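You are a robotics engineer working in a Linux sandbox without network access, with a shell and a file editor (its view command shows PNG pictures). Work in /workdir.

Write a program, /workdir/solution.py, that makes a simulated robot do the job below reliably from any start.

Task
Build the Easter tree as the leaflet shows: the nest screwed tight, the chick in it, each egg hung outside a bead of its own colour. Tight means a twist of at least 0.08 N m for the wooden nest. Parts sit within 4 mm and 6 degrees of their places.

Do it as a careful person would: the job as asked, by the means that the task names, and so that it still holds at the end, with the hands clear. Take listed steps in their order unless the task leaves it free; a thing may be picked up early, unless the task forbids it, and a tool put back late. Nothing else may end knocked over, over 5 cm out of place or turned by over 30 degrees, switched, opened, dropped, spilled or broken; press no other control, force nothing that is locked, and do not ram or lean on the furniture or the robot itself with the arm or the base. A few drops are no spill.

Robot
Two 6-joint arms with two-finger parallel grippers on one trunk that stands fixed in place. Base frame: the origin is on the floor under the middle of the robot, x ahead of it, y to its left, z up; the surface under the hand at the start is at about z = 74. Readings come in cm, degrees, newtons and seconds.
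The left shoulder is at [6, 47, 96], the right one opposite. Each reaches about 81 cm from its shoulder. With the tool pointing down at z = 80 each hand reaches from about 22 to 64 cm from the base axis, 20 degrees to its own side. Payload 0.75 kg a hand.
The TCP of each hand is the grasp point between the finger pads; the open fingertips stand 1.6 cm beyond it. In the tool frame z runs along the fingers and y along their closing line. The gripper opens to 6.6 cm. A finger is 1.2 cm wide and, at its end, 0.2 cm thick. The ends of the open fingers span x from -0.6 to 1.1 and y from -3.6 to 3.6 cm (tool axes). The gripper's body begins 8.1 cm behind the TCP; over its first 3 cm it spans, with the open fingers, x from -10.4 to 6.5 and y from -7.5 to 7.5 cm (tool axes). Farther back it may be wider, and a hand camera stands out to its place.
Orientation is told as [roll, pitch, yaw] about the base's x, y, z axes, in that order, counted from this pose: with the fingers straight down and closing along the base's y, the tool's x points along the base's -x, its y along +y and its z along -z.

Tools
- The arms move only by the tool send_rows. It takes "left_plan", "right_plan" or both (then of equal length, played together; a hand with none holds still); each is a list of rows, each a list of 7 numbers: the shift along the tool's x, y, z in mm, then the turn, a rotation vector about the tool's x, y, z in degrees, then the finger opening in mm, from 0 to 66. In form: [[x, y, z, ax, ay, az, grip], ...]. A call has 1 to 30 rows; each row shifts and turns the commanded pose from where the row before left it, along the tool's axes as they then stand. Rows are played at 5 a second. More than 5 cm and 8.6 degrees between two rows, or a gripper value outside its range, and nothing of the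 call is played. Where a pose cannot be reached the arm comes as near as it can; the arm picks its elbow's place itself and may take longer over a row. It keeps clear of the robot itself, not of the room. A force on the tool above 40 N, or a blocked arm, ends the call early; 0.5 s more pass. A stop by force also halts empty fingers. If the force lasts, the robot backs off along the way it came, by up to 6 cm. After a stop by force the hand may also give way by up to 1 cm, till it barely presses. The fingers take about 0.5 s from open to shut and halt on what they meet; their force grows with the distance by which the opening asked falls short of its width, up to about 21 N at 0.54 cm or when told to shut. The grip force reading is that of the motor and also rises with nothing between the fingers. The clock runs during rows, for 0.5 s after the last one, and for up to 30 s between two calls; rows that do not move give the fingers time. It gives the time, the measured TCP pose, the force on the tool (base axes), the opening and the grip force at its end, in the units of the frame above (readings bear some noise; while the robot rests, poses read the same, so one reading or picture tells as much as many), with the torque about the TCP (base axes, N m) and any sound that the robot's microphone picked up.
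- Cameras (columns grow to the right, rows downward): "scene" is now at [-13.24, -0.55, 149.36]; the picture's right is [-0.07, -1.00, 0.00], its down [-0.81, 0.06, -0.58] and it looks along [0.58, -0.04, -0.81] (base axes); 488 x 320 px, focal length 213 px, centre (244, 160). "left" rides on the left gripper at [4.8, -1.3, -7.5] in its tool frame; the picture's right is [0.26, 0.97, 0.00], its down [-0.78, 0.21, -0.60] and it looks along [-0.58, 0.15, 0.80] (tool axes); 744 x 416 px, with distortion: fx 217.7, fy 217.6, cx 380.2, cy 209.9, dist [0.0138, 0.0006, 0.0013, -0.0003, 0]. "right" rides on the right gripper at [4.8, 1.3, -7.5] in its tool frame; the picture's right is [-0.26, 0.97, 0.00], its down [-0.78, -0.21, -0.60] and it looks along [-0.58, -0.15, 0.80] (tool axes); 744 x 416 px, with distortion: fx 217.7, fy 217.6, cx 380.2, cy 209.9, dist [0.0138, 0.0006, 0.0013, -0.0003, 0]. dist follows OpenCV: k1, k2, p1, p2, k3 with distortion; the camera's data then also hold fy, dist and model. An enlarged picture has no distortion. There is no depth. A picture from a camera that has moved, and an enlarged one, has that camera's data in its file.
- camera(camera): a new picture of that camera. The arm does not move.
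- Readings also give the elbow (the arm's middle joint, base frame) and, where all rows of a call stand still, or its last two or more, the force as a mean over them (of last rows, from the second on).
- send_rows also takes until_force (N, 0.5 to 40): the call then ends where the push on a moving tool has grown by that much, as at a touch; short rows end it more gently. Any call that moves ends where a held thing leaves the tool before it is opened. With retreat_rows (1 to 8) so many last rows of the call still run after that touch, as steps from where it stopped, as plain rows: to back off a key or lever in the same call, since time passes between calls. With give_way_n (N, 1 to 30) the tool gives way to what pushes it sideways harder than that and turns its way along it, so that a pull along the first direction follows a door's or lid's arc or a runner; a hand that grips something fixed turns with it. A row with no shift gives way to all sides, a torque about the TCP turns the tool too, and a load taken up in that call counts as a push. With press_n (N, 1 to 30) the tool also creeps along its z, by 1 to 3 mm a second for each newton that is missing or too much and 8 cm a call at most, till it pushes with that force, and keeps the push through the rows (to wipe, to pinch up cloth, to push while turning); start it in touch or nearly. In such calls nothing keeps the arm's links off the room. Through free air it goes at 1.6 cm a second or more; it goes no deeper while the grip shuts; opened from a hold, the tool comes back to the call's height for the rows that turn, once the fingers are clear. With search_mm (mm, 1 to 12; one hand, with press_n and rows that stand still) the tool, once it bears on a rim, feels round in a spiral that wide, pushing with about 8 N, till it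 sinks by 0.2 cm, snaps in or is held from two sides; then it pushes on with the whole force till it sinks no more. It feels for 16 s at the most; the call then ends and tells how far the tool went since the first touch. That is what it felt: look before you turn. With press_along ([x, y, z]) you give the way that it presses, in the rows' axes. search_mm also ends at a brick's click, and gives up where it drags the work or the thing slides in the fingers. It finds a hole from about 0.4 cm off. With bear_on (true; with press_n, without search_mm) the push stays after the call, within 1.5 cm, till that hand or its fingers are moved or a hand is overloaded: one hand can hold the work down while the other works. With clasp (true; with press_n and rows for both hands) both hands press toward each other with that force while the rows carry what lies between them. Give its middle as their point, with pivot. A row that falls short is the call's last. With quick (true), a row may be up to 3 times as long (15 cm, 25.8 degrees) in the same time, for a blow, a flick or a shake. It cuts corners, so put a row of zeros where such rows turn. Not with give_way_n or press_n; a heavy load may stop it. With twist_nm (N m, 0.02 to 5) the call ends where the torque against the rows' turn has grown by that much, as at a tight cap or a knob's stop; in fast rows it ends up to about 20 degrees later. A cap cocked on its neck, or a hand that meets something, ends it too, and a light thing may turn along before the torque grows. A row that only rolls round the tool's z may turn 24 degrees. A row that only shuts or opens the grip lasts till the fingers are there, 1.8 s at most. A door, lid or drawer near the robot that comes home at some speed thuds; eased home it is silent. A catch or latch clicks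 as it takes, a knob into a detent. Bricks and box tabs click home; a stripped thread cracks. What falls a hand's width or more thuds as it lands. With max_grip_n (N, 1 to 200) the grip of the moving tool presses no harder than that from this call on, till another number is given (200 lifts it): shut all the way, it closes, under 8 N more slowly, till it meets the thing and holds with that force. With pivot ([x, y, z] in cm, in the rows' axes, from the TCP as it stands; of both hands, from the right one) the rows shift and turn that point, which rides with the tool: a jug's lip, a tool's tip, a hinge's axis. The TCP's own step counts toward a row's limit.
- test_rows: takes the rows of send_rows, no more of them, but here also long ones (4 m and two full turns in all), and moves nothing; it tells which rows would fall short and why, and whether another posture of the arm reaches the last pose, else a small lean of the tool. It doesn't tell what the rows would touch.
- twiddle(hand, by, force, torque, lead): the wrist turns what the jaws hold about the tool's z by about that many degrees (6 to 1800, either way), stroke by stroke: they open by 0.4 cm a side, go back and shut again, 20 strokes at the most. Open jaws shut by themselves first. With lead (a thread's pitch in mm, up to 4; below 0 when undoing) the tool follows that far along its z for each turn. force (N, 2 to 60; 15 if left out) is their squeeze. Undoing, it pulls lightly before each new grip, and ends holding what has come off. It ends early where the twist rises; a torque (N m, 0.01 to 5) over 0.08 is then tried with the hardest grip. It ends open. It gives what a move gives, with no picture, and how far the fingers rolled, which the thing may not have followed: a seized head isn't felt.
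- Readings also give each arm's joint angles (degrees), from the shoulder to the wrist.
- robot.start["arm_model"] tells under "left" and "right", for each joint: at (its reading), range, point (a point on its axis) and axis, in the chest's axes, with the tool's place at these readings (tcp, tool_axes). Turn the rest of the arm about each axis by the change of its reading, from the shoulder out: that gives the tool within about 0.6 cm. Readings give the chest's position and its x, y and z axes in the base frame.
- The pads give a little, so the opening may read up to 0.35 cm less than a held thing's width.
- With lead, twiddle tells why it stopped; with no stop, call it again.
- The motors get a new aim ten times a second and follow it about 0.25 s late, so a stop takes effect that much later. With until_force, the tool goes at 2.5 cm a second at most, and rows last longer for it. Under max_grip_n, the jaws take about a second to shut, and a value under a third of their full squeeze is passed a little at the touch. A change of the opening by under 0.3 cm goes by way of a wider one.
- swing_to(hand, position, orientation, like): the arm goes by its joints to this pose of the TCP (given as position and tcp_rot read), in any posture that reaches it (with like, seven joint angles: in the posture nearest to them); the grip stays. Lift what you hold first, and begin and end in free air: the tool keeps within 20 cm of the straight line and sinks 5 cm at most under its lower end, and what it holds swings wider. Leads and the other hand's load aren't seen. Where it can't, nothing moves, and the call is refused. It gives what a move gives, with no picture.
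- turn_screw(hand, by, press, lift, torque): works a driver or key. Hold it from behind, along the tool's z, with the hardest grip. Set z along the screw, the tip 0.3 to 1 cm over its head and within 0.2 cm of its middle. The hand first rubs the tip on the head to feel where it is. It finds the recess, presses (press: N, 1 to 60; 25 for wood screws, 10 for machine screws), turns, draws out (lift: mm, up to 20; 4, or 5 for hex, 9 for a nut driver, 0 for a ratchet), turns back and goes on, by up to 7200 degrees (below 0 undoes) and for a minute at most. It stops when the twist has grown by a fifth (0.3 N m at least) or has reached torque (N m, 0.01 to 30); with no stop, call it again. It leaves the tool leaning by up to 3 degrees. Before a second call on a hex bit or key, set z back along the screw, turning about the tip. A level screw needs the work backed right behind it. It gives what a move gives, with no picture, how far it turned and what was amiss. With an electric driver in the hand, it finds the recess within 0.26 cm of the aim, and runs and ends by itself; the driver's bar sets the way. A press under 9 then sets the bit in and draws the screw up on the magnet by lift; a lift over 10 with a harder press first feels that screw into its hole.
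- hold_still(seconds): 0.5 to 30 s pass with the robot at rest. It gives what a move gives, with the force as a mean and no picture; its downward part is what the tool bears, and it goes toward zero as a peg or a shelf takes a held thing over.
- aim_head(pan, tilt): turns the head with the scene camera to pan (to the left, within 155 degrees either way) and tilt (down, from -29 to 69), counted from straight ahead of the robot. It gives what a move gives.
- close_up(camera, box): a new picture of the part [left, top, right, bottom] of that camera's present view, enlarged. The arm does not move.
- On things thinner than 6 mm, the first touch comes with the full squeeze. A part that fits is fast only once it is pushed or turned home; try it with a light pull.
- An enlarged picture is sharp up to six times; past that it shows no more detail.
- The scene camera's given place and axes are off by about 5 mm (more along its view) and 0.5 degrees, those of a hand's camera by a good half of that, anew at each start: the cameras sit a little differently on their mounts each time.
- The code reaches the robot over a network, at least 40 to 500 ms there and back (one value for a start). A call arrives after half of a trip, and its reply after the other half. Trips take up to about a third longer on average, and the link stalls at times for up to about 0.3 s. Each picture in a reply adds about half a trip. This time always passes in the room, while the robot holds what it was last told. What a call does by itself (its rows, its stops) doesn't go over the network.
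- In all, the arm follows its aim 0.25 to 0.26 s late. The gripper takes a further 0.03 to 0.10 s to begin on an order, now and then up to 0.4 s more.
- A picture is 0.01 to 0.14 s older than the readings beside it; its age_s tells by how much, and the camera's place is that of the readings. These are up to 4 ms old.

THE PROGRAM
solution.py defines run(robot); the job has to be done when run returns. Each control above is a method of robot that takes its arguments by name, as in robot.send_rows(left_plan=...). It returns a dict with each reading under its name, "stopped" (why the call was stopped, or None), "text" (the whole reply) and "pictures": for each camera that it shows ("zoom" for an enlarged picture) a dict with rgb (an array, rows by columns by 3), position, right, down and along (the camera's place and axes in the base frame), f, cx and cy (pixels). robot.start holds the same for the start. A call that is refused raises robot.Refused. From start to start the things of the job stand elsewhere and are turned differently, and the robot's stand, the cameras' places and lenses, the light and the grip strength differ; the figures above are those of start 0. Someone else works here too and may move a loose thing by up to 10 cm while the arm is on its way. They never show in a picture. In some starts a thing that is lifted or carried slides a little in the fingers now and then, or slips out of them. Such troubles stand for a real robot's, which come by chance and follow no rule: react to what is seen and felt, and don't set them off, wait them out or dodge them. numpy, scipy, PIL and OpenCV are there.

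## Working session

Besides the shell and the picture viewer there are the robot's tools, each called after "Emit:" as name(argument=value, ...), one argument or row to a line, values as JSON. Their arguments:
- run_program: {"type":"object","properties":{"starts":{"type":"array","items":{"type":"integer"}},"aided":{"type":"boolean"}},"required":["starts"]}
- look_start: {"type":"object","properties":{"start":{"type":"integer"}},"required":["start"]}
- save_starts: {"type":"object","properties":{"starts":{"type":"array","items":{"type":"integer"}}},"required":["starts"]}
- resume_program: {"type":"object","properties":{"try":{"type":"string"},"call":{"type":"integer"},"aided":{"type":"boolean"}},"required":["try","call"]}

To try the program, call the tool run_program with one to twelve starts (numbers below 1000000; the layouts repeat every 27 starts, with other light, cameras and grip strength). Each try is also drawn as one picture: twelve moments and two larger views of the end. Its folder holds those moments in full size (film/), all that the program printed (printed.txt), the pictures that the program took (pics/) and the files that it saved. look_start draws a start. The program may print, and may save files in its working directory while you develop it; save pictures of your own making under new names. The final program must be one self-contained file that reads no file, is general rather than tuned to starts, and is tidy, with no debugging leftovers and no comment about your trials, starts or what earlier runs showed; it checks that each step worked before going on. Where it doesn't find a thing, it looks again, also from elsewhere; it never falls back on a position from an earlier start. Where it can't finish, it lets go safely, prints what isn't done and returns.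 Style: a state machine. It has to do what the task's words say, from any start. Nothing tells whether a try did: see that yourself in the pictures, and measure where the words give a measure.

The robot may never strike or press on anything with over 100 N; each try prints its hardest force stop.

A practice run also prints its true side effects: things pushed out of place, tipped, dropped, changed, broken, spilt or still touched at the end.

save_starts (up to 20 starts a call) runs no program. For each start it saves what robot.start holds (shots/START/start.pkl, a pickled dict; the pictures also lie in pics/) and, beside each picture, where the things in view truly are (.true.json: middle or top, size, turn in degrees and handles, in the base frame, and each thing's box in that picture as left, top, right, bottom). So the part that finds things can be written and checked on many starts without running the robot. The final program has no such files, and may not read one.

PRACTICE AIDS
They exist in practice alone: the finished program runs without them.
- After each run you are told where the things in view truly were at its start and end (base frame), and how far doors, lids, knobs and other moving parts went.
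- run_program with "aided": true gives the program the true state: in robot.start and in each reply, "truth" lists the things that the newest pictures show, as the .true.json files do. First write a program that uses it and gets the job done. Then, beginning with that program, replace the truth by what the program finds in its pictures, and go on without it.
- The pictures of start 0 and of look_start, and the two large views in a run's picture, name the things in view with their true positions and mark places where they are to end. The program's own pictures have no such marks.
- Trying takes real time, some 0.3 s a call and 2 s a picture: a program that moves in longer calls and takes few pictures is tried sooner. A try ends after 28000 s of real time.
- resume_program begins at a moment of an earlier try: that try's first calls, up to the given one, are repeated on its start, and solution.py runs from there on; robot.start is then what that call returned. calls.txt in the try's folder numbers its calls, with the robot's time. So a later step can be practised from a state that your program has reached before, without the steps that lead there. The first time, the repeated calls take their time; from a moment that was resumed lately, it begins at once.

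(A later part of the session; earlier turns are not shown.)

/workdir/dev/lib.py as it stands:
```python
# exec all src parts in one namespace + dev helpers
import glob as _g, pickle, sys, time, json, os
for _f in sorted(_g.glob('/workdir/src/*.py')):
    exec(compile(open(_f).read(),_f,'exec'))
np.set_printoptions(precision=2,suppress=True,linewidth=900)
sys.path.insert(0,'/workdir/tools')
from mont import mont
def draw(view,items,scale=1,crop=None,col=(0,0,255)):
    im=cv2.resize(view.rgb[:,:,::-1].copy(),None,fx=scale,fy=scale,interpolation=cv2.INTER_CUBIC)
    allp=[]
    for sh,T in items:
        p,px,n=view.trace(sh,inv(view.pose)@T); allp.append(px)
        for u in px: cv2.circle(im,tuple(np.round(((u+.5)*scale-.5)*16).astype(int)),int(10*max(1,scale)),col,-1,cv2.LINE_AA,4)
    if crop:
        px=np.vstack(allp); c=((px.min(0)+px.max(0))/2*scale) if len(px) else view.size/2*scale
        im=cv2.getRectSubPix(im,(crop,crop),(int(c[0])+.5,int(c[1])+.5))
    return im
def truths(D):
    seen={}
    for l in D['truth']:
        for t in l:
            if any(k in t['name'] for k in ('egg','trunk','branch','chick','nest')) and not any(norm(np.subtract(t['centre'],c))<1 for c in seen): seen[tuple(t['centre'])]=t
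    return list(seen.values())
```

```bash
cd /workdir && cat src/50_plan.py src/65_scene.py
```

```text
# ---------------------------------------------------------------- planning

BACK_OFF, LIFT = 7.0, 4.0


@functools.cache
def hand_balls():
    return HAND.cover(0.9) + [0, 0, 0, 0.2]


@functools.cache
def finger_balls():
    root, tip = (Shape([Wedge(sections)], step=0.12) for sections in (FINGER[:3], FINGER[2:]))
    end = [(x, 0.05, 1.5, 0.25) for x in (-0.05, 0.32, 0.7)]
    return np.vstack([root.cover(0.55), tip.cover(0.27), end])


def jaws_balls(opening):
    one = finger_balls() + [0, opening / 2, 0, 0]
    return np.vstack([one, one * [1, -1, 1, 1]])


def carried(poses, points):
    """Points of a frame for each of many poses of it."""
    return points[:, :3] @ np.swapaxes(poses[..., :3, :3], -1, -2) + poses[..., None, :3, 3]


def platform_gap(arm, q):
    """How far an arm keeps from the platform that it stands on."""
    (elbows, tools), balls = arm.chain(q), hand_balls()
    forearm = np.linspace(tools[:, :3, 3] - arm.TOOL * tools[:, :3, 2], elbows, 5)
    return np.minimum((PLATFORM.distance(carried(tools, balls)) - balls[:, 3]).min(-1) - 0.7,
                      PLATFORM.distance(forearm).min(0) - 7)


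class Obstacles:
    """Tells how far an arm keeps from some things and from the desk."""

    FAR = 2.5

    def __init__(self, desk, things):
        self.desk = desk
        things = [*things, desk.leaflet, Thing(RACK_BLOCKS, desk.pose), Thing(SURROUNDINGS, desk.pose)]
        self.points = cKDTree(np.vstack([apply(thing.pose, thing.shape.skin) for thing in things]),
                              leafsize=32, compact_nodes=False, balanced_tree=False)

    def gap(self, poses, balls):
        distances = self.points.query(carried(poses, balls), distance_upper_bound=balls[:, 3].max() + self.FAR)[0]
        return np.minimum((distances - balls[:, 3]).min(-1), self.FAR)

    def height(self, poses, balls):
        centres = carried(poses, balls)
        return (centres[..., 2] - balls[:, 3] - self.desk.ground(centres)).min(-1)

    def headroom(self, part):
        """How high to lift a part: less than usual where something is above it."""
        heights = np.linspace(1, LIFT, 7)
        gaps = self.gap(np.array([raised(part.pose, height) for height in heights]), part.kind.balls)
        return heights[np.argmax(np.minimum(np.minimum(gaps, heights), 1.5) + heights / 8)]

    def arm_gap(self, arm, q, opening):
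        tools, elbows = arm.tool_at(q), arm.chain(q)[0]
        wrists = tools[:, :3, 3] - arm.TOOL * tools[:, :3, 2]
        forearm = self.points.query(np.linspace(wrists, elbows, 9), distance_upper_bound=9)[0].min(0) - 6
        return np.min([self.gap(tools, jaws_balls(opening)) + 0.15, self.gap(tools, hand_balls()), forearm,
                       self.height(tools, hand_balls()), wrists[:, 2] - MAT_TOP - 5, platform_gap(arm, q)], 0)

    def route(self, arm, goal, cargo=None):
        """Joint angles of a short free way to a goal; cargo is balls in the tool frame."""
        balls = jaws_balls(arm.opening) if cargo is None else cargo

        def gaps(q):
            tools = arm.tool_at(q)
            return np.min([self.arm_gap(arm, q, max(arm.width, arm.opening)), self.gap(tools, balls),
                           self.height(tools, balls)], 0)

        def leg(start, end, scattered, margin):
            nodes = waypoints(arm, start, end, scattered)
            return shortest_way(arm, np.vstack([start, end, nodes[gaps(nodes) > margin + 0.5]]), gaps, margin)

        for effort in ((0, 1.5), (30, 1.5), (30, 1.5), (60, 1.2), (60, 0.9), (60, 0.6)):
            for stops in ([arm.q, goal], [arm.q, arm.rest, goal]):
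                legs = [leg(start, end, *effort) for start, end in zip(stops, stops[1:])]
                if all(way is not None for way in legs):
                    return np.vstack(legs)
        raise Setback(f"no free way for the {arm.side} arm")


def waypoints(arm, start, goal, scattered):
    """Joint angles round the straight way to a goal: drawn back, swung aside, raised and scattered."""
    random = np.random.default_rng()
    straight = np.linspace(start, goal, 4)
    nodes = [straight + share * (arm.rest - straight) * [0, 1, 1, 1, 1, 0] for share in (0.25, 0.5, 0.75, 1)]
    nodes += [some[::3] + [swing, 0, 0, 0, 0, 0] for some in (straight, nodes[1], nodes[3]) for swing in (-18, -7, 7, 18)]
    tools = [raised(arm.tool_at(straight), height) for height in (4, 9, 16)]
    tools.append(arm.tool_at(straight) @ shift(0, 0, -5))
    tools += [shift(*3 * level(way) + height * UP) @ arm.tool_at(straight[::3]) for way, height in grid(SQUARE, (1, 14))]
    for spread in (2.5, 6, 12):
        shares = np.clip(random.uniform(-0.5, 1.5, (scattered, 1)), 0, 1)
        tools.append(arm.tool_at(start + shares * (goal - start)))
        tools[-1][:, :3, 3] += spread * (random.normal(size=(scattered, 3)) * [1, 1, 0.6] + UP)
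    nodes = np.vstack(nodes + [arm.joints_for(np.vstack(tools))])
    return nodes[arm.room(nodes) > 0]


def shortest_way(arm, nodes, gaps, margin):
    """A way from the first node to the second that keeps a margin, or near its ends gains it.
    Legs are checked as they are needed."""
    margins, gain = np.minimum(gaps(nodes) - 0.2 / margin, margin), margin ** 2 / 18
    places = arm.tool_at(nodes)[:, :3, 3]
    lengths = norm(places[:, None] - places) + 0.2 * norm(nodes[:, None] - nodes) + 3
    costs, free = lengths.copy(), set()
    for _ in range(500):
        before = dijkstra(costs, indices=0, return_predecessors=True)[1]
        if before[1] < 0:
            break
        way = [1]
        while way[0]:
            way.insert(0, before[way[0]])
        for a, b in sorted(set(zip(way, way[1:])) - free):
            count = int(lengths[a, b] / 1.5) + 2
            along, q = np.linspace(0, lengths[a, b], count), np.linspace(nodes[a], nodes[b], count)
            needed = np.minimum(np.minimum(margins[a] + gain * along, margins[b] + gain * along[::-1]), margin)
            if np.any(gaps(q[::5]) < needed[::5]) or np.any(gaps(q) < needed):
                costs[a, b] = costs[b, a] = 0
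                costs[:, [a, b]] += 2 * (costs[:, [a, b]] > 0)
                break
            free.add((a, b))
        else:
            return nodes[way[1:]]
    return None


class Station:
    """A place for a part, the poses on its way there, and what each arm's grasps cost at it."""

    def __init__(self, pose, way=None, cost=0.0, action="set_down", liking=None, anchor=Thing(None, np.eye(4))):
        self.cost, self.action, self.liking, self.anchor = cost, action, liking, anchor
        self.stops = inv(anchor.pose) @ np.array([*(way or [raised(pose, LIFT)]), pose])
        self.costs, self.checked = None, False

    @property
    def pose(self):
        return self.anchor.pose @ self.stops[-1]

    @property
    def way(self):
        return list(self.anchor.pose @ self.stops[:-1])

    def reckon(self, arms, grasps, desk):
        """Costs by reach and by the desk top alone."""
        holds = np.array([grasp.tool for grasp in grasps])
        tools = self.pose @ holds
        tips = np.tile(grid((-0.19, 0.84), (-0.5, 0.5), [1.61], [1]), (len(grasps), 1, 1))
        tips[..., 1] *= [[grasp.opening] for grasp in grasps]
        tips = tips @ np.swapaxes(tools[:, :3], 1, 2)
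        fits = ((tips[..., 2] - desk.ground(tips, 0.2)).min(1) > -0.1) & (tools[:, 2, 2] < 0.1)
        self.costs, self.checked = np.full((len(arms), len(grasps)), np.inf), False
        for costs, arm in zip(self.costs, arms):
            some = np.flatnonzero(fits)
            room = np.full(len(some), 90.0)
            for poses in (tools, tools @ shift(0, 0, -BACK_OFF), self.way[0] @ holds):
                room = np.minimum(room, arm.room(arm.joints_for(poses[some])))
                some, room = some[room > 0], room[room > 0]
            costs[some] = self.cost + 1 + 1.2 * np.exp(-room / 7)
            costs[some] += [grasps[k].cost / 2 for k in some]
            if self.liking:
                costs[some] += [self.liking(arm, grasps[k], tools[k]) for k in some]

    def check(self, arms, grasps, obstacles):
        """Adds the costs of coming near to other things."""
        self.checked = True
        holds = np.array([grasp.tool for grasp in grasps])
        widths = np.array([(grasp.opening, grasp.width) for grasp in grasps])
        for (costs, arm), (opening, shut) in itertools.product(zip(self.costs, arms), np.unique(widths, axis=0)):
            some = np.flatnonzero(np.isfinite(costs) & (widths[:, 0] == opening))
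            gap, before = np.full(len(some), obstacles.FAR), costs.copy()
            costs[some] = np.inf
            stops = [(self.pose, back, opening) for back in (0, 0.6, 1.5, 3, 5, BACK_OFF)]
            for pose, back, width in stops + [(pose, 0, shut) for pose in self.way]:
                if len(some):
                    q = arm.joints_for(pose @ holds[some] @ shift(0, 0, -back))
                    gap = np.minimum(gap, obstacles.arm_gap(arm, q, width))
                    some, gap = some[gap > 0], gap[gap > 0]
            costs[some] = before[some] + 5 * np.exp(-gap / 0.3)


def next_move(arms, grasps, start, spots, goals, obstacles):
    """The first of the cheapest moves from the start to a goal, by way of spots where need be:
    the arm, the grasp and the station to go to. None if there is no such chain."""
    start.reckon(arms, grasps, obstacles.desk)
    start.check(arms, grasps, obstacles)
    stations = goals + spots if goals and np.isfinite(start.costs.min()) else []
    for station in stations:
        station.reckon(arms, grasps, obstacles.desk)
    while stations:
        costs = np.array([station.costs.ravel() for station in stations])
        ahead = np.r_[np.zeros(len(goals)), np.full(len(spots), np.inf)]
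        for _ in range(4):
            ahead[len(goals):] = (costs + (costs + ahead[:, None]).min(0)).min(1)[len(goals):]
        held = costs + ahead[:, None]
        chain, here = [], start
        while here not in goals:
            totals = here.costs.ravel() + held.min(0)
            if np.isinf(totals.min()) or len(chain) > 6:
                return None
            here = stations[held[:, totals.argmin()].argmin()]
            arm, grasp = divmod(totals.argmin(), len(grasps))
            chain.append((arms[arm], grasps[grasp], here))
        unchecked = [station for *_, station in chain if not station.checked]
        if not unchecked:
            return chain[0]
        for station in unchecked:
            station.check(arms, grasps, obstacles)
    return None


# ---------------------------------------------------------------- where everything is


class Scene:
    """What the robot knows of the desk, the tree and the loose parts, and how it looks at them."""

    def __init__(self, robot):
        self.robot = robot
        robot.aim_head(pan=-5, tilt=52)
        self.head = View(robot.camera(camera="scene")["pictures"]["scene"])
        view = panorama(robot, self.head, grid((22, 80), (-78, 50), (TABLE, TABLE + 6)))
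        self.tree, self.loose = Tree(), [Part(kind) for kind in LEAFLET_STEPS]
        self.desk = Desk(view, self.tree.base)
        self.head.pose = view.pose

    def known(self, *but):
        return [part for part in self.tree.parts + self.loose if part.pose is not None and part not in but]

    def lying_about(self, kind=None):
        return [part for part in self.loose if part.pose is not None and kind in (None, part.kind)]

    def missing(self):
        return sorted((part for part in self.loose if part.pose is None), key=lambda part: part.kind.colour == "wood")

    def doubt(self, kind, where=lambda spot: True):
        """Forgets the parts that may have been mistaken for one of a kind, or it for them."""
        for part in self.lying_about():
            if part.kind.colour == kind.colour and part.kind is not kind and where(part.heart):
                part.lose()

    def obstacles(self, *but):
        return Obstacles(self.desk, self.known(*but))

    def view_of(self, part, view):
        """A view without what stands between its camera and a part."""
        eye = view.pose[:3, 3]
        return view.behind([other for other in self.known(part, self.tree.base)
                            if part is self.tree.base or norm(other.heart - eye) < norm(part.heart - eye)])

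    def survey(self):
        view = panorama(self.robot, self.head, apply(self.desk.pose, grid((-21, 32), (-58, 54), (0, 6))))
        self.track_tree(view)
        for part in self.tree.parts[len(self.tree.stack):]:
            if self.has_gone(part, view):
                self.tree.parts.remove(part)
                self.loose.append(part)
                part.lose()
        for part in self.lying_about():
            if self.has_gone(part, view):
                part.lose()
        self.desk.find(view, self.missing(), self.known())

    def has_gone(self, part, view):
        """Whether a picture shows that a part is not where it was."""
        free, cover = self.view_of(part, view), view.silhouette([part])
        if not cover.any() or free.hidden[cover].mean() > 0.5:
            return False
        share = view.coloured(part.kind.colour)[cover & ~free.hidden].mean()
        seen = self.desk.refine(free, Part(part.kind, part.pose), thorough=False)
        if part in self.tree.parts:
            return share < 0.15 and seen.support < 0.35
        return (self.desk.in_work_area(part.heart[None], view.pose[:3, 3])[0] and
                (share < 0.33 or seen.support < 0.4 or norm(seen.heart - part.heart) > 0.6))

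    def shows(self, part):
        """Whether the head's camera clearly sees a part where it is supposed to be."""
        view = self.view_of(part, close_up(self.robot, "scene", self.head, apply(part.pose, part.shape.skin)))
        seen = self.desk.refine(view, Part(part.kind, part.pose), thorough=False)
        return seen.support > 0.55 and seen.merit > 3 and norm(seen.heart - part.heart) < 0.4

    def look_at_tree(self, arm):
        points = apply(self.tree.base.pose, grid((-12, 12), (-12, 12), (0, 24)))
        self.track_tree(close_up(self.robot, "scene", self.head, points).behind(arm.body(), 4))

    def track_tree(self, view):
        tree, base = self.tree, Part(FOOT, self.tree.base.pose)
        if base.pose is None or self.desk.refine(self.view_of(tree.base, view), base, 0.8, False).support < 0.35:
            base.pose = None
            self.desk.find(view, [base], [])
            if base.pose is None:
                raise Setback("the base is not in view")
        if tree.base.pose is None:
            tree.base.pose = base.pose
        moved = offset(tree.base.pose, base.pose)[:2]
        tree.place(tree.swayed(np.r_[moved, 0, 0, 0]))
        tree.straighten()
        views = {part: self.view_of(part, view) for part in tree.stack}
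        for part in tree.branches + ([tree.spigot] if norm(moved) > 1 else []):
            most = part.kind.period / 2 if norm(moved) > 1 else 22
            part.pose = part.pose @ turn(0, 0, max(
                np.arange(-most, most), key=lambda yaw: views[part].slide(
                    part.shape, part.pose @ turn(0, 0, yaw), np.zeros((1, 3)), 3)[0] - 0.08 * abs(yaw) / most))

        def scene(x):
            poses = tree.swayed(x, tree.branches)
            return [(free, part.shape, inv(view.pose) @ poses[part]) for part, free in views.items()]

        fit = Fit(scene, [0.3, 0.3, 0.5, 0.01, 0.01] + [0.05, 0.05, 2] * len(tree.branches), 0.4)
        tree.place(tree.swayed(fit.x, tree.branches))

    def orient(self, arm, doubt=1.0, covers=()):
        """Finds the true pose of a hand from the fixed things that its camera shows."""
        base, desk, tool = self.tree.base, self.desk, arm.tool
        view = arm.picture().behind([*self.known(base), *covers])
        marks = [(view.behind([base, desk.racks]), desk.mat), (view, desk.racks), (view, base)]

        def scene(x):
            camera = inv(nudged(tool, x) @ arm.mount)
            return [(free, mark.shape, camera @ mark.pose) for free, mark in marks]

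        spread = np.repeat([0.25 * doubt ** 0.5, 0.4 * doubt ** 0.85], 3)
        fit = Fit.best(scene, spread, 0.8 * doubt ** 0.4, 0.7 if doubt == 1 else 0.9)
        if fit.support > 0.58 and fit.count > 50:
            arm.calibrate(nudged(tool, fit.x), fit.information)
            return True
        return False

    def locate(self, arm, part, point, reach, thorough=False):
        """Where a hand's camera, enlarged on a point of a resting part, sees that part."""
        points = apply(part.pose, part.shape.skin)
        view = self.view_of(part, arm.picture(points[norm(points - apply(part.pose, point)) < 8], 1.5))
        seen = self.desk.refine(view, Part(part.kind, part.pose), reach, False, 0.2)
        if thorough and seen.support < 0.6:
            self.desk.refine(view, seen, reach, True, 0.2)
        if thorough and seen.support < 0.6 and len(part.kind.rests) > 1:
            guesses = self.desk.guesses(view, part.kind, 4, lambda spots: norm((spots - part.heart)[:, :2]) < 3)
            seen = max([seen] + [self.desk.refine(view, guess, give=0.2) for guess in guesses],
                       key=lambda option: option.merit)
        if thorough and any(self.desk.refine(view, Part(other.kind, seen.pose), reach, False, 0.2).merit > seen.merit
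                            for other in self.loose if other.kind.resembles(part.kind)):
            seen.support = 0.0
        if part.kind is FOOT:
            seen.pose = slid(part.pose, offset(part.pose, seen.pose)[[0, 1, 5]])
        spun = rotvec(inv(part.pose) @ seen.pose)[2]
        seen.pose = seen.pose @ turn(0, 0, -spun if part.kind is BOWL else wrap(spun, part.kind.period) - spun)
        return seen

    def spots(self, part, shun=(), cramped=False):
        """Free places to set a part down: near it, where both arms reach, and near the right arm.
        It may stand there, lie as it does now or, if it is upside down, lie on its side."""
        desk, kind = self.desk, part.kind
        things = [*self.known(part), *shun, desk.racks, desk.leaflet]
        taken = cKDTree(np.vstack([apply(thing.pose, thing.shape.skin)[:, :2] for thing in things]))
        points = apply(desk.pose, grid(np.arange(-13 if cramped else -11, 14, 2), np.arange(-35, 36, 2), [0]))
        room = np.minimum(taken.query(points[:, :2])[0], 5 if cramped else 8)
        chosen = []
        for anchor, more in ((part.heart[:2], 1), ((34 if cramped else 40, 0), 7), ((42, -32), 3)):
            order = np.argsort(0.3 * norm(points[:, :2] - anchor) - room)
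            chosen += list(thinned(points[order][room[order] > 3.4], 3.5 if cramped else 4.5)[:3 + cramped * more])
        rests = [kind.resting(kind.rests[0], yaw) for yaw in range(0, 1 if kind is BOWL else kind.period, 30)]
        leanings = [part.pose] if tilt_of(part.pose) > 60 else []
        if tilt_of(part.pose) > 135:
            leanings += [turn(85, 0, 0) @ turn(0, 0, spun) for spun in range(0, 360, 45)]
        for pose in leanings:
            lying = shift(*-apply(pose, kind.heart)) @ pose
            lying = raised(lying, -apply(lying, kind.shape.skin)[:, 2].min())
            rests += [turn(0, 0, yaw) @ lying for yaw in range(0, 360, 30)]
        poses = [shift(*point) @ rest for point in thinned(np.array(chosen), 3) for rest in rests]
        return [Station(pose, cost=norm(pose[:3, 3] - part.heart) / 150 + max(40 - pose[0, 3], 0) / 30) for pose in poses
                if taken.query(apply(pose, kind.balls[:, :3])[:, :2])[0].min() > 2
                and desk.beyond_mat(apply(pose, kind.balls[:, :3])).max() < 0]
```

```bash
cd /workdir && cat src/15_parts.py src/30_arm.py
```

```text
# ---------------------------------------------------------------- the kit and the hand

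TABLE, MAT_TOP = 74.0, 74.6
MAT_HALF = np.array([16.5, 39.0])
PEG, TRUNK_RADIUS, HUB = 1.4, 1.6, 1.2
RING_HEIGHT, ROD_HEIGHT, BEAD = 5.07, 0.6, 3.22
RACK_HOLES = [(x, -18 - 5.4 * k) for x in (3.5, 11.5) for k in range(4)]

MAT = Shape([Box((*-MAT_HALF, -0.001), (*MAT_HALF, 0))], step=1.0)
RACKS = Shape([Box((x - 1.9, -36.2, 0), (x + 1.9, -16, 1.3)) for x in (3.5, 11.5)],
              [cylinder(1.3, 0, 1.3, rims=(1,), at=hole) for hole in RACK_HOLES], step=0.7)
RACK_BLOCKS = Shape(RACKS.solids, step=0.15)
LEAFLET = Shape([Box((0, -21, 0), (0.001, 21, 29.7))], step=1.0)
BASE = Shape([Lathe([(7, 0), (7.04, 1.7), (6.54, 2.2)], rims=(0, 1, 2)), square(PEG, 2.2, 3.76)])


def trunk_shape(shoulder, top, *stud):
    return Shape([cylinder(TRUNK_RADIUS, 0.03, shoulder - 0.03), square(PEG, shoulder - 0.03, top - 0.04), *stud],
                 [square(1.5, 0.03, 1.8)], step=0.16)


def branch_shape(half):
    solids = [cylinder(TRUNK_RADIUS, 0.04, HUB - 0.04)]
    for way in (1, -1):
        knee, tip = (way * (half - 2.05), 0, ROD_HEIGHT), (way * (half - 0.35), 0, 1.85)
        solids += [Rod((way * 1.5, 0, ROD_HEIGHT), knee, 0.3), Rod(knee, tip, 0.3), Ball(tip, 0.3),
                   Ball((way * (half - BEAD), 0, ROD_HEIGHT), 0.55)]
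    return Shape(solids, [square(1.46, 0.04, HUB - 0.04)])


NEST = Shape([Lathe([(1.25, 0), (1.72, 0.65), (2.03, 1.25), (2.1, 1.8), (2.03, 2.38)])],
             [cylinder(1.6, 1.3, 2.38, rims=(1,))], step=0.2)
CHICK = Shape([Ball((0, 0, 1.1), (1.4, 1.4, 1.5)), Ball((0.17, 0, 3.28), 1.03), cylinder(0.95, 0, 0.01, rims=(0,)),
               Rod((1.1, 0, 3.24), (1.7, 0, 3.18), 0.38, taper=1),
               *(Ball((-0.11, 1.27 * side, 1.57), (0.78, 0.23, 0.55)) for side in (1, -1)),
               *(Ball((1.0, 0.49 * side, 3.62), 0.13) for side in (1, -1))],
              [square(6, -1, 0)], step=0.16)
EGG = Shape([Ball((0, 0, 2.03), (1.5, 1.5, 2.05), taper=0.09, bands=(1.25, 1.6, 2.26, 2.59)),
             Hoop(RING_HEIGHT, 1.04, 0.09)], step=0.16)

FINGER = [(-8.1, -2.3, 2.3, 0.5, 2.9), (-5.2, -3.0, 2.8, 0.6, 2.7),
          (-1.5, -1.28, 1.42, 0.31, 1.6), (1.61, -0.19, 0.835, 0.0, 0.06)]
HAND = Shape([Box((-3.4, -7.5, -10.8), (2.5, 7.5, -8.1)), Box((-11.2, -2.4, -14), (-6, 2.4, -9.3)),
              Box((-7, -1.5, -13.3), (-3, 1.5, -10.5)), cylinder(3.5, -21, -10.5),
              Rod((2, 0, -8.8), (4.6, 0, -8.2), 1.0), Rod((5.4, -1.45, -8), (5.4, 1.45, -8), 1.15)], step=0.4)
PLATFORM = Box((-24, -60.5, 0), (18, 60.5, 83.3))
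SURROUNDINGS = Shape([Box((-20, -61, -1), (45, -60, 50)), Box((44, -61, -1), (45, 60, 50)),
                      Box((36, -60, -1), (45, -35, 16)), Box((-16, 56, -1), (14, 75, 2)),
                      Box((14, 56, -1), (30, 75, 28))], step=0.8)


@functools.lru_cache(64)
def fingers_shape(opening, sections=4):
    """Both fingers from their roots up to a section; only the last piece has edges."""
    half = opening / 2
    return Shape([Wedge([(z, x0, x1, half + y0, half + y1) for z, x0, x1, y0, y1 in FINGER[:sections]]),
                  Wedge([(z, x0, x1, -half - y1, -half - y0) for z, x0, x1, y0, y1 in FINGER[:sections]])], step=0.1)


class Grasp:
    """A way to hold a part: the tool's pose in the part's frame, the width held and a cost."""

    def __init__(self, point, width, azimuth, pitch, depth, cost=0.0, spare=1.2, aside=0.28):
        approach = apply(turn(*pitch * level(azimuth)), -UP)
        self.tool = frame(point, approach, level(azimuth)) @ shift(-aside, 0, -depth)
        self.point, self.width, self.pitch, self.cost = np.array(point, float), width, pitch, cost
        self.opening, self.firm = width + spare, True


class Kind:
    """A sort of part. Its heart is the middle of its body; it looks the same after a turn by
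    its period; each rest is a tilt in which it can lie, with the heart's height. Each hold is
    a point, the width there, azimuths, pitches, the place along the fingers and a cost."""

    def __init__(self, name, shape, colour, heart, period, rests, holds, rise=0.0):
        self.name, self.shape, self.colour, self.period, self.rise = name, shape, colour, period, rise
        self.heart, self.rests, self.holds = heart * UP, [(0, heart), *rests], holds

    def resting(self, rest, yaw):
        tilt, height = rest
        return shift(0, 0, height) @ turn(0, 0, yaw) @ turn(0, tilt, 0) @ shift(*-self.heart)

    def resembles(self, other):
        return other is not self and other.colour == self.colour and type(other) is type(self)

    def balls(self):
        return self.shape.cover(0.35)

    def grasps(self):
        grasps = [Grasp(point, width, azimuth, pitch, *rest) for point, width, azimuths, pitches, *rest
                  in self.holds for azimuth in azimuths for pitch in pitches]
        return [grasp for grasp in grasps
                if HAND.distance(apply(inv(grasp.tool), self.shape.skin[::3])).min() > 0.5 and
                fingers_shape(grasp.opening).distance(apply(inv(grasp.tool), self.shape.skin)).min() > 0.2]


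ROUND, SQUARE = range(0, 360, 15), range(0, 360, 90)


def up_to(pitch):
    return range(-pitch, pitch + 1, 15)


def sideways(skew):
    return [side + angle for side in (90, 270) for angle in up_to(skew)]


class Trunk(Kind):
    def __init__(self, name, shoulder, top, *stud):
        holds = [(min(shoulder - 1.2, 3.6) * UP, 3.2, ROUND, up_to(135), 0.8, 0.2)]
        if not stud:
            holds.append(((shoulder + 1.4) * UP, PEG, SQUARE, up_to(60), 0.9))
        super().__init__(name, trunk_shape(shoulder, top, *stud), "wood", shoulder / 2, 90, [(90, 1.6)], holds)
        self.rise, self.top = shoulder, self.shape.creases[:, 2].max()


class Branch(Kind):
    def __init__(self, name, half):
        across = sideways(30)
        super().__init__(name, branch_shape(half), "green", HUB / 2, 180, [],
                         [(0.7 * UP, 3.2, across, [0], 1.1), (0.7 * UP, 3.2, across, [-15, 15], 1.25, 0.1),
                          (0.7 * UP, 3.2, across, [-30, 30], 1.35, 0.3)])
        self.rise, self.half = HUB, half


class Egg(Kind):
    def __init__(self, colour):
        super().__init__(colour + " egg", EGG, colour, 2.0, 180, [(94, 1.5)],
                         [(1.75 * UP, 3.0, ROUND, up_to(135), 0.85),
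                          (1.85 * UP, 3.0, ROUND, up_to(120), 1.25, 1.5, 0.8)])


FOOT = Kind("base", BASE, "green", 1.0, 90, [], [(3.2 * UP, PEG, SQUARE, up_to(30), 1.15)], rise=2.2)
LONG_TRUNK, SHORT_TRUNK = Trunk("long trunk piece", 6.5, 9.3), Trunk("short trunk piece", 3.4, 6.2)
STUDDED_TRUNK = Trunk("studded trunk piece", 3.4, 4.55, cylinder(0.28, 4.5, 5.4, rims=(1,)))
BRANCHES = {"pink": Branch("longest branch", 13.85), "blue": Branch("long branch", 11.85),
            "yellow": Branch("short branch", 9.45), "purple": Branch("shortest branch", 7.45)}
BOWL = Kind("nest", NEST, "wood", 1.2, 360, [(180, 1.2)],
            [(1.75 * UP, 4.2, ROUND, [0], 0.6, 0.0, 1.2, 0.0), (1.75 * UP, 4.2, ROUND, up_to(60), 0.85, 0.1),
             (1.4 * UP, 4.1, ROUND, range(75, 286, 10), 0.85, 0.4)], rise=1.42)
BIRD = Kind("chick", CHICK, "yellow", 2.0, 360, [(102, 1.2)],
            [((0.17, 0, 3.28), 2.06, sideways(45), up_to(105), 0.9),
             (1.3 * UP, 2.8, [side - 90 for side in sideways(30)], up_to(120), 0.85, 0.5)])
EGGS = {colour: Egg(colour) for colour in BRANCHES}


# ---------------------------------------------------------------- one arm


class Setback(Exception):
    """A step did not work; the job goes on from a new look."""


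def spin(axis, angles):
    """Rotation matrices about the y or z axis."""
    c, s = np.cos(np.radians(angles)), np.sin(np.radians(angles))
    i, j, k = (2, 0, 1) if axis == "y" else (0, 1, 2)
    R = np.zeros(np.shape(angles) + (3, 3))
    R[..., i, i], R[..., j, j], R[..., i, j], R[..., j, i], R[..., k, k] = c, c, -s, s, 1
    return R


class Arm:
    """Kinematics, calibration and motion of an arm with soft joints."""

    UPPER, FORE, TOOL, CRANK = 30.585, 30.0, 20.0, 11.227
    LIMITS = np.array([[-80, 110], [-60, 69.5], [30, 160], [-125, 125], [16, 120], [-168, 168]])
    SAG = np.array([0, 0.6, 0.41, 0.73, 0.48, 0])
    STICK = np.array([0.08, 0.09, 0.1, 0.09, 0.19, 0.2])
    STICK_PER_LOAD = np.array([0, 0.36, 0.3, 0.17, 0.12, 0])
    PLAY = np.array([0.17, 0.17, 0.2, 0.3, 0.3, 0.3])

    def __init__(self, robot, side):
        self.robot, self.side = robot, side
        self.sign = 1 if side == "right" else -1
        start = robot.start
        self.shoulder = np.round(np.add(start["chest position"], start["arm_model"][side]["point"][1]), 1)
        self.errors, self.slack, self.sights = np.zeros(14), np.eye(4), 0
        self.error_spread = np.diag(np.array([0.6] * 3 + [0.3] * 3 + [2.0] * 6 + [0.3] * 2) ** 2)
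        self.read(start)
        self.eye = View(start["pictures"][side])
        self.mount = inv(self.chain(self.q)[1]) @ self.eye.pose
        self.opening = min(self.width, 6.6)
        self.aim = self.q - self.SAG * self.load(self.q)
        self.rest = np.array([-12, -24, 108, 0, 96, 0.0])

    def read(self, reply):
        T = shift(*reply[self.side + "_position"])
        angles = reply[self.side + "_tcp_rot"]
        T[:3, :3] = Rotation.from_euler("xyz", angles, degrees=True).as_matrix() * [-1, 1, -1]
        self.q = self.solve(T)
        self.width = reply[self.side + "_grip_width"]
        self.force = np.array(reply[self.side + "_contact_force"])
        self.twist = -T[:3, 2] @ reply[self.side + "_torque"]

    # kinematics

    def chain(self, q):
        """Elbow and tool pose of the ideal arm."""
        q = np.moveaxis(np.asarray(q, float), -1, 0)
        waist = spin("z", self.sign * q[0])
        elbow = self.shoulder + self.UPPER * (waist @ spin("y", q[1] + self.CRANK))[..., 2]
        fore = waist @ spin("y", q[1] + q[2])
        R = fore @ spin("z", self.sign * q[3]) @ spin("y", q[4]) @ spin("z", self.sign * q[5])
        T = np.zeros(R.shape[:-2] + (4, 4))
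        T[..., :3, :3], T[..., 3, 3] = R, 1
        T[..., :3, 3] = elbow + self.FORE * fore[..., 2] + self.TOOL * R[..., 2]
        return elbow, T

    def solve(self, T):
        """Joint angles of the ideal arm; stretched straight where the pose is too far."""
        x, y, z = np.moveaxis(T[..., :3, 3] - self.TOOL * T[..., :3, 2] - self.shoulder, -1, 0)
        a, b = self.UPPER, self.FORE
        bend = np.arccos(np.clip((x * x + y * y + z * z - a * a - b * b) / (2 * a * b), -1, 1))
        upper = np.arctan2(np.hypot(x, y), z) - np.arctan2(b * np.sin(bend), a + b * np.cos(bend))
        waist, upper, bend = np.degrees([np.arctan2(y, x), upper, bend])
        W = np.swapaxes(spin("z", waist) @ spin("y", upper + bend), -1, -2) @ T[..., :3, :3]
        roll, pitch, twist = np.degrees([np.arctan2(W[..., 1, 2], W[..., 0, 2]),
                                         np.arccos(np.clip(W[..., 2, 2], -1, 1)),
                                         np.arctan2(W[..., 2, 1], -W[..., 2, 0])])
        return np.stack([self.sign * waist, upper - self.CRANK, bend + self.CRANK,
                         self.sign * roll, pitch, self.sign * twist], -1)

    def corrections(self, errors):
        stand = shift(*self.shoulder) @ motion(errors[:6]) @ shift(*-self.shoulder)
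        return self.slack @ stand, errors[6:12], turn(*errors[12:], 0)

    def tool_at(self, q, errors=None):
        stand, zero, flange = self.corrections(self.errors if errors is None else errors)
        return stand @ self.chain(q + zero)[1] @ flange

    def joints_for(self, T):
        stand, zero, flange = self.corrections(self.errors)
        return self.solve(inv(stand) @ T @ inv(flange)) - zero

    def room(self, q):
        """How far the joints are from the limits that keep the arm handy."""
        return np.minimum(q - self.LIMITS[:, 0], self.LIMITS[:, 1] - q).min(-1)

    @property
    def tool(self):
        return self.tool_at(self.q)

    def calibrate(self, seen, information):
        """Learns from a picture that shows where the tool truly is."""
        self.slack, self.sights = np.eye(4), self.sights + 1
        slopes = np.stack([offset(self.tool, self.tool_at(self.q, self.errors + 0.01 * e)) / 0.01
                           for e in np.eye(len(self.errors))], 1)
        noise = np.linalg.inv(information + 1e-4 * np.eye(6)) + np.diag(self.PLAY ** 2)
        spread = self.error_spread
        gain = spread @ slopes.T @ np.linalg.inv(slopes @ spread @ slopes.T + noise)
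        self.errors = self.errors + gain @ offset(self.tool, seen)
        self.error_spread = spread - gain @ slopes @ spread
        self.pin(seen)

    def pin(self, seen):
        """Takes the tool to be where it was seen, for the moves nearby."""
        self.slack = seen @ inv(self.tool) @ self.slack

    # motion

    def load(self, q):
        """The weight that each joint bears, in its own measure."""
        heights = self.chain(np.vstack([q, q + 0.01 * np.eye(6)]))[1][:, 2, 2]
        hand = (heights[0] - heights[1:]) / np.radians(0.01)
        upper, fore = np.sin(np.radians([q[1] + self.CRANK, q[1] + q[2]]))
        return np.array([0, 1.4 * upper + fore + 0.2 * hand[1], fore + 0.2 * hand[2], hand[3], hand[4], 0])

    def stick(self, load):
        return self.STICK + self.STICK_PER_LOAD * np.abs(load)

    def send(self, rows, touching=False, **options):
        """Plays rows and keeps track of the commanded pose, which no reading tells."""
        for first in range(0, len(rows), 30):
            plan = [[float(x) for x in (*row, 10 * self.opening)] for row in rows[first:first + 30]]
            reply = self.robot.send_rows(**{self.side + "_plan": plan}, **options)
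            self.read(reply)
            if reply["stopped"] or "out of reach" in reply["text"]:
                self.aim = self.q - self.SAG * self.load(self.q)
            if reply["stopped"]:
                if not touching:
                    raise Setback(f"the {self.side} arm was stopped: {reply['stopped']}")
                return reply
        if not touching:
            load = self.load(self.q)
            rest, band = self.q - self.SAG * load, self.stick(load)
            self.aim = np.clip(self.aim, rest - band, rest + band)
        return reply

    def follow(self, path, pace, wait=0, touching=False, **options):
        """Goes through joint angles at so many cm a row, aiming off for sag and friction."""
        corners = np.vstack([self.q, path])
        dense = np.vstack([corners[:1]] + [np.linspace(a, b, int(np.abs(b - a).max()) + 2)[1:]
                                           for a, b in zip(corners, corners[1:])])
        poses = self.chain(dense)[1]
        turns = Rotation.from_matrix(poses[1:, :3, :3] @ np.swapaxes(poses[:-1, :3, :3], 1, 2)).magnitude()
        effort = np.max([norm(np.diff(poses[:, :3, 3], axis=0)) / pace,
                         np.degrees(turns) / min(7.0, 5 * pace), np.abs(np.diff(dense, axis=0)).max(1) / 10], 0)
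        progress = np.r_[0, np.cumsum(effort + 1e-9)]
        ramp = 2 if pace < 2 else 4
        count = int(progress[-1] + ramp - 0.1)
        strides = np.minimum(np.minimum(np.arange(count), np.arange(count)[::-1]) + 0.9, ramp)
        stations = np.cumsum(strides) / strides.sum() * progress[-1]
        last = self.q
        lag = self.aim + self.SAG * self.load(last) - last
        rows = []
        for q in np.stack([np.interp(stations, progress, column) for column in dense.T], 1):
            load = self.load(q)
            band = self.stick(load)
            lag = np.clip(np.clip(lag, -band, band) + 10 * band * (q - last), -band, band)
            aim = q - self.SAG * load + lag
            for part in self.in_rows(self.aim, aim):
                rows.append(np.r_[10 * part[:3, 3], rotvec(part)])
            last, self.aim = q, aim
        self.send(rows + [np.zeros(6)] * wait, touching, **options)
        short = offset(self.chain(self.q)[1], poses[-1])
        if norm(short[:3]) > 0.8 and not touching: log('   short', short, self.q, self.q - dense[-1], self.force)
        if not touching and (norm(short[:3]) > 2.5 or norm(short[3:]) > 6):
            raise Setback(f"the {self.side} arm fell short")

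    def in_rows(self, a, b):
        step = inv(self.chain(a)[1]) @ self.chain(b)[1]
        if norm(step[:3, 3]) < 4.9 and norm(rotvec(step)) < 8.5:
            return [step]
        return self.in_rows(a, (a + b) / 2) + self.in_rows((a + b) / 2, b)

    def line(self, *poses):
        """Joint angles along straight lines through tool poses."""
        stations = []
        for a, b in zip(poses, poses[1:]):
            way = offset(a, b)
            count = int(max(norm(way[:3]), norm(way[3:]) / 4)) + 1
            stations += [nudged(a, way * (k + 1) / count) for k in range(count)]
        return self.joints_for(np.array(stations))

    def glide(self, *poses, pace=1.5, **options):
        path = self.line(self.tool, *poses)
        if self.room(path).min() < min(-6, self.room(self.q) - 1):
            raise Setback(f"the {self.side} arm does not reach")
        return self.follow(path, pace, **options)

    def settle(self, T, point=(0, 0, 1), within=0.08):
        """Glides to a pose and corrects till a point of the tool frame is in place."""
        for _ in range(4):
            self.glide(T, wait=1)
            if norm(apply(self.tool, point) - apply(T, point)) < within and norm(offset(self.tool, T)[3:]) < 0.7:
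                break

    def roll(self, to, stride=20, **options):
        """Turns the last joint alone."""
        by = to - self.aim[5]
        count = int(abs(by) / stride) + 1
        self.aim = np.r_[self.aim[:5], to]
        return self.send([[0, 0, 0, 0, 0, self.sign * by / count]] * count + [np.zeros(6)], touching=True, **options)

    def relax(self):
        """Takes the command back to where the tool is, so that it pushes on nothing."""
        aim = self.q - self.SAG * self.load(self.q)
        rows = [np.r_[10 * part[:3, 3], rotvec(part)] for part in self.in_rows(self.aim, aim)]
        self.aim = aim
        self.send(rows, touching=True)

    def grip(self, opening, force=200):
        """Moves the fingers and waits till they are there or have halted on something."""
        self.opening, before = float(np.clip(opening, 0, 6.6)), np.inf
        for _ in range(5):
            self.send([np.zeros(6)], touching=True, max_grip_n=force)
            log('   grip', opening, self.width)
            if min(abs(self.width - self.opening), abs(self.width - before)) < 0.12:
                return
            before = self.width

    # pictures

    def camera(self):
        self.eye.pose = self.tool @ self.mount
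        return self.eye

    def fingers(self):
        return [Thing(fingers_shape(self.width, sections), self.tool) for sections in (2, 3, 4)]

    def body(self):
        elbow, tool = self.chain(self.q)[0], self.tool
        forearm = Shape([Rod(elbow, apply(tool, -self.TOOL * UP), 5)], step=2)
        return [*self.fingers(), Thing(HAND, tool), Thing(forearm, np.eye(4))]

    def picture(self, points=None, border=1.0):
        """A picture of the hand's camera, enlarged on some points, without the fingers."""
        view = close_up(self.robot, self.side, self.camera(), points, border)
        return view.behind(self.fingers(), int(view.f / 150) + 2)

    def calibrate_camera(self):
        """Finds how the camera sits on its mount from where it sees the fingertips."""
        shots = []
        for opening in (6.6, 2.0, 4.2):
            self.grip(opening)
            self.send([np.zeros(6)])
            tips = apply(self.tool, grid([0], (-4.5, 4.5), (-1, 2)))
            shots.append((close_up(self.robot, self.side, self.camera(), tips), fingers_shape(self.width)))
        fit = Fit.best(lambda x: [(*shot, inv(nudged(self.mount, x))) for shot in shots],
                       [0.25, 0.25, 0.35, 0.35, 0.35, 0.35], 0.35)
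        if fit.support < 0.45:
            raise Setback(f"the {self.side} camera does not show the fingers")
        self.mount = nudged(self.mount, fit.x)
```

```bash
cd /workdir && ls runs/036_start134 && grep -n "nest" runs/036_start134/log.txt | head -30; cat tools/lr; cat dev/harness.py
```

```text
calls.txt
ck
film
film.png
log.txt
ov
pics
printed.txt
solution.py
12:38    find longest branch [36. 16.] t0 m49; long branch [ 33. -29.] t2 m43; short branch [44. 13.] t0 m33; shortest branch [ 40. -27.] t0 m25; chick [68. 30.] t0 m11; pink egg [ 43. -48.] t0 m12; pink egg [ 63. -54.] t0 m11; blue egg [ 40. -42.] t0 m16; blue egg [ 46. -32.] t0 m12; yellow egg [ 58. -35.] t0 m12; yellow egg [ 67. -37.] t95 m9; purple egg [ 49. -56.] t94 m16; purple egg [ 46. -40.] t1 m13; long trunk piece [44. 33.] t0 m17; short trunk piece [52. 16.] t0 m19; short trunk piece [43. 27.] t2 m17; studded trunk piece [57. 23.] t0 m13; nest [58.  2.] t0 m19
383:555 APPROACH t=809 cpu=92 left nest at [58.  2.] t0 w4.2 p-45 tool h-14 t44 -> set_down [39. -1.] t0 tool h-14 t45
385:559    fit locate nest sup 0.81 [ 0.09  0.03 -0.02 -0.02  0.05  0.  ]
387:561    fit locate nest sup 0.78 [-0.05  0.    0.04 -0.03 -0.03  0.  ]
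401:586 APPROACH t=852 cpu=95 right nest at [39. -1.] t0 w4.2 p0 tool h0 t0 -> screw [ 43. -18.] t0 tool h-96 t0
403:590    fit locate nest sup 0.93 [-0.15 -0.28 -0.13 -0.01 -0.03  0.  ]
405:592    fit locate nest sup 0.82 [ 0.04  0.09  0.03  0.04  0.02 -0.  ]
#!/bin/bash
# log range: run from to [width]
awk -v a=$2 -v b=$3 '$1>=a && $1<=b' /workdir/runs/$1/log.txt | grep -v "CHOOSE\|RECOVER\|SURVEY\|fit gauge\|TAKE\|CARRY" | cut -c1-${4:-150}
# dev wrapper: counts calls, checkpoints the job at each state, logs, saves overlays of fits
import lib, sys, time, pickle, os, json, traceback, numpy as np, cv2
from lib import *
class Proxy:
    def __init__(s,r,n=0): s.r=r; s.n=n; s.start=r.start; s.Refused=r.Refused; s.t=0; s.last=None
    def __getattr__(s,k):
        f=getattr(s.r,k)
        def g(**a):
            rep=f(**a); s.n+=1; s.t=rep.get('t',s.t); s.last=rep
            if k not in('close_up','camera'):
                extra=[l for l in rep['text'].split('\n') if not l.startswith(('t:','left_','right_','chest','head pan','truth','stopped')) and 'joints allow' not in l and 'stops so far' not in l]
                if rep['stopped'] or ''.join(extra): log('   <',k,{x:y for x,y in a.items() if 'plan' not in x},rep['stopped'],'|'.join(extra)[:400])
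            return rep
        return g
P=None; DUMP=False
def log(*a):
    with open('log.txt','a') as f: print('%d'%P.n,*a,file=f)
lib.log=log
def shared():
    d={k:v for k,v in vars(lib).items() if isinstance(v,(Kind,Shape))}
    for c in BRANCHES: d['B'+c]=BRANCHES[c]; d['E'+c]=EGGS[c]
    for k,v in list(d.items()):
        if isinstance(v,Kind): d[k+'.s']=v.shape
    return d
def light(v): return dict(rgb=v.rgb,f=v.f,cx=v.centre[0]+.5,cy=v.centre[1]+.5,position=v.pose[:3,3],along=v.pose[:3,2],down=v.pose[:3,1])
def dump(o,f):
    ids={id(v):k for k,v in shared().items()}
    class Pk(pickle.Pickler):
        def persistent_id(s,x): return 'robot' if isinstance(x,Proxy) else ids.get(id(x))
        def reducer_override(s,x):
            if isinstance(x,View): d=light(x); d['rgb']=cv2.imencode('.jpg',x.rgb,[1,97])[1]; return unlight,(d,np.packbits(x.hidden))
            return NotImplemented
    with open(f,'wb') as h: Pk(h).dump(o)
def unlight(d,h):
    d['rgb']=cv2.imdecode(d['rgb'],1); v=View(d); v.hidden=np.unpackbits(h)[:v.hidden.size].reshape(v.hidden.shape)>0; return v
def load(f,robot=None):
    d=shared(); d['robot']=robot
    class U(pickle.Unpickler):
        def persistent_load(s,k): return d[k]
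    return U(open(f,'rb')).load()
def overlay(items,name):
    ims={}
    for v,sh,T in items:
        im=ims.setdefault(id(v.rgb),v.rgb[:,:,::-1].copy())
        for u in v.trace(sh,T)[1]: cv2.circle(im,tuple(np.round(u*16).astype(int)),12,(0,0,255),-1,cv2.LINE_AA,4)
    os.makedirs('ov',exist_ok=True); DUMP and dump(items,'ov/%04d_%s.pkl'%(P.n,name)); H=max(i.shape[0] for i in ims.values())
    cv2.imwrite('ov/%04d_%s.jpg'%(P.n,name),np.hstack([np.pad(i,((0,H-i.shape[0]),(0,0),(0,0))) for i in ims.values()]))
def patch():
    best=Fit.best.__func__
    def b(cls,scene,*a,**k):
        f=best(cls,scene,*a,**k); who=sys._getframe(1).f_code.co_name
        log('   fit',who,'sup %.2f n %d'%(f.support,f.count),np.round(f.shares,1) if len(f.shares)>1 else '',f.x); overlay(scene(f.x),who); return f
    Fit.best=classmethod(b)
    ref=Desk.refine
    def r(s,views,part,*a,**k):
        p0=part.pose; o=ref(s,views,part,*a,**k); who=sys._getframe(1).f_code.co_name
        if who=='locate' and 'give' not in k or who=='has_gone' and (o.support<.4 or norm(offset(p0,o.pose)[:3])>.5):
            log('   fit',who,o.kind.name,'sup %.2f'%o.support,offset(p0,o.pose))
            if who=='locate': overlay([(v,o.shape,inv(v.pose)@o.pose) for v in [views]],who)
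        return o
    Desk.refine=r
    fi=Desk.find
    def f(s,views,missing,*a,**k):
        fi(s,views,missing,*a,**k)
        if missing:
            log('   find','; '.join(p.kind.name+(' NONE' if p.pose is None else ' %s t%d m%.0f'%(np.round(p.heart[:2]),tilt_of(p.pose),p.merit)) for p in missing))
            it=[(v,p.shape,inv(v.pose)@p.pose) for p in missing+[s.mat] if p.pose is not None for v in [views]]; overlay(it,'find')
    Desk.find=f
def run(robot,resume=None,state=None,until=None,extra=None):
    global P
    P=Proxy(robot); patch()
    if resume:
        P.n=int(resume.split('/')[-1][:4]); import glob
        job,name=load(sorted(glob.glob('/workdir/runs/'+resume.replace('/','/ck/')+'*'))[-1],P); name=state or name
        for a in job.arms:
            if a.side+'_position' in robot.start: a.read(robot.start)
    else: job,name=Job(P),'prepare'
    os.makedirs('ck',exist_ok=True)
    if extra: return extra(job,P)
    st=getattr(job,name); k=0
    while st:
        k+=1; dump((job,st.__name__),'ck/%04d_%03d_%s'%(P.n,k,st.__name__))
        info=''
        if st.__name__=='approach':
            T=job.station.pose@job.grasp.tool; T0=job.part.pose@job.grasp.tool
            info='%s %s at %s t%d w%.1f p%d tool h%d t%d -> %s %s t%d tool h%d t%d'%(job.arm.side,job.part.kind.name,np.round(job.part.heart[:2]),tilt_of(job.part.pose),job.grasp.width,job.grasp.pitch,heading(T0[:3,2]),180-tilt_of(T0),job.station.action,np.round(job.station.pose[:2,3]),tilt_of(job.station.pose),heading(T[:3,2]),180-tilt_of(T))
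        log('%s t=%.0f cpu=%.0f'%(st.__name__.upper(),P.t,time.process_time()),info)
        if until and until(job,st.__name__): break
        try: st=job.step(st) if hasattr(job,'step') else st()
        except Exception: log(traceback.format_exc()); print(traceback.format_exc()[-600:]); break
    log('END built',len(job.tree.parts)-1)
lib.print=lambda *a:(log('!!',*a))
```

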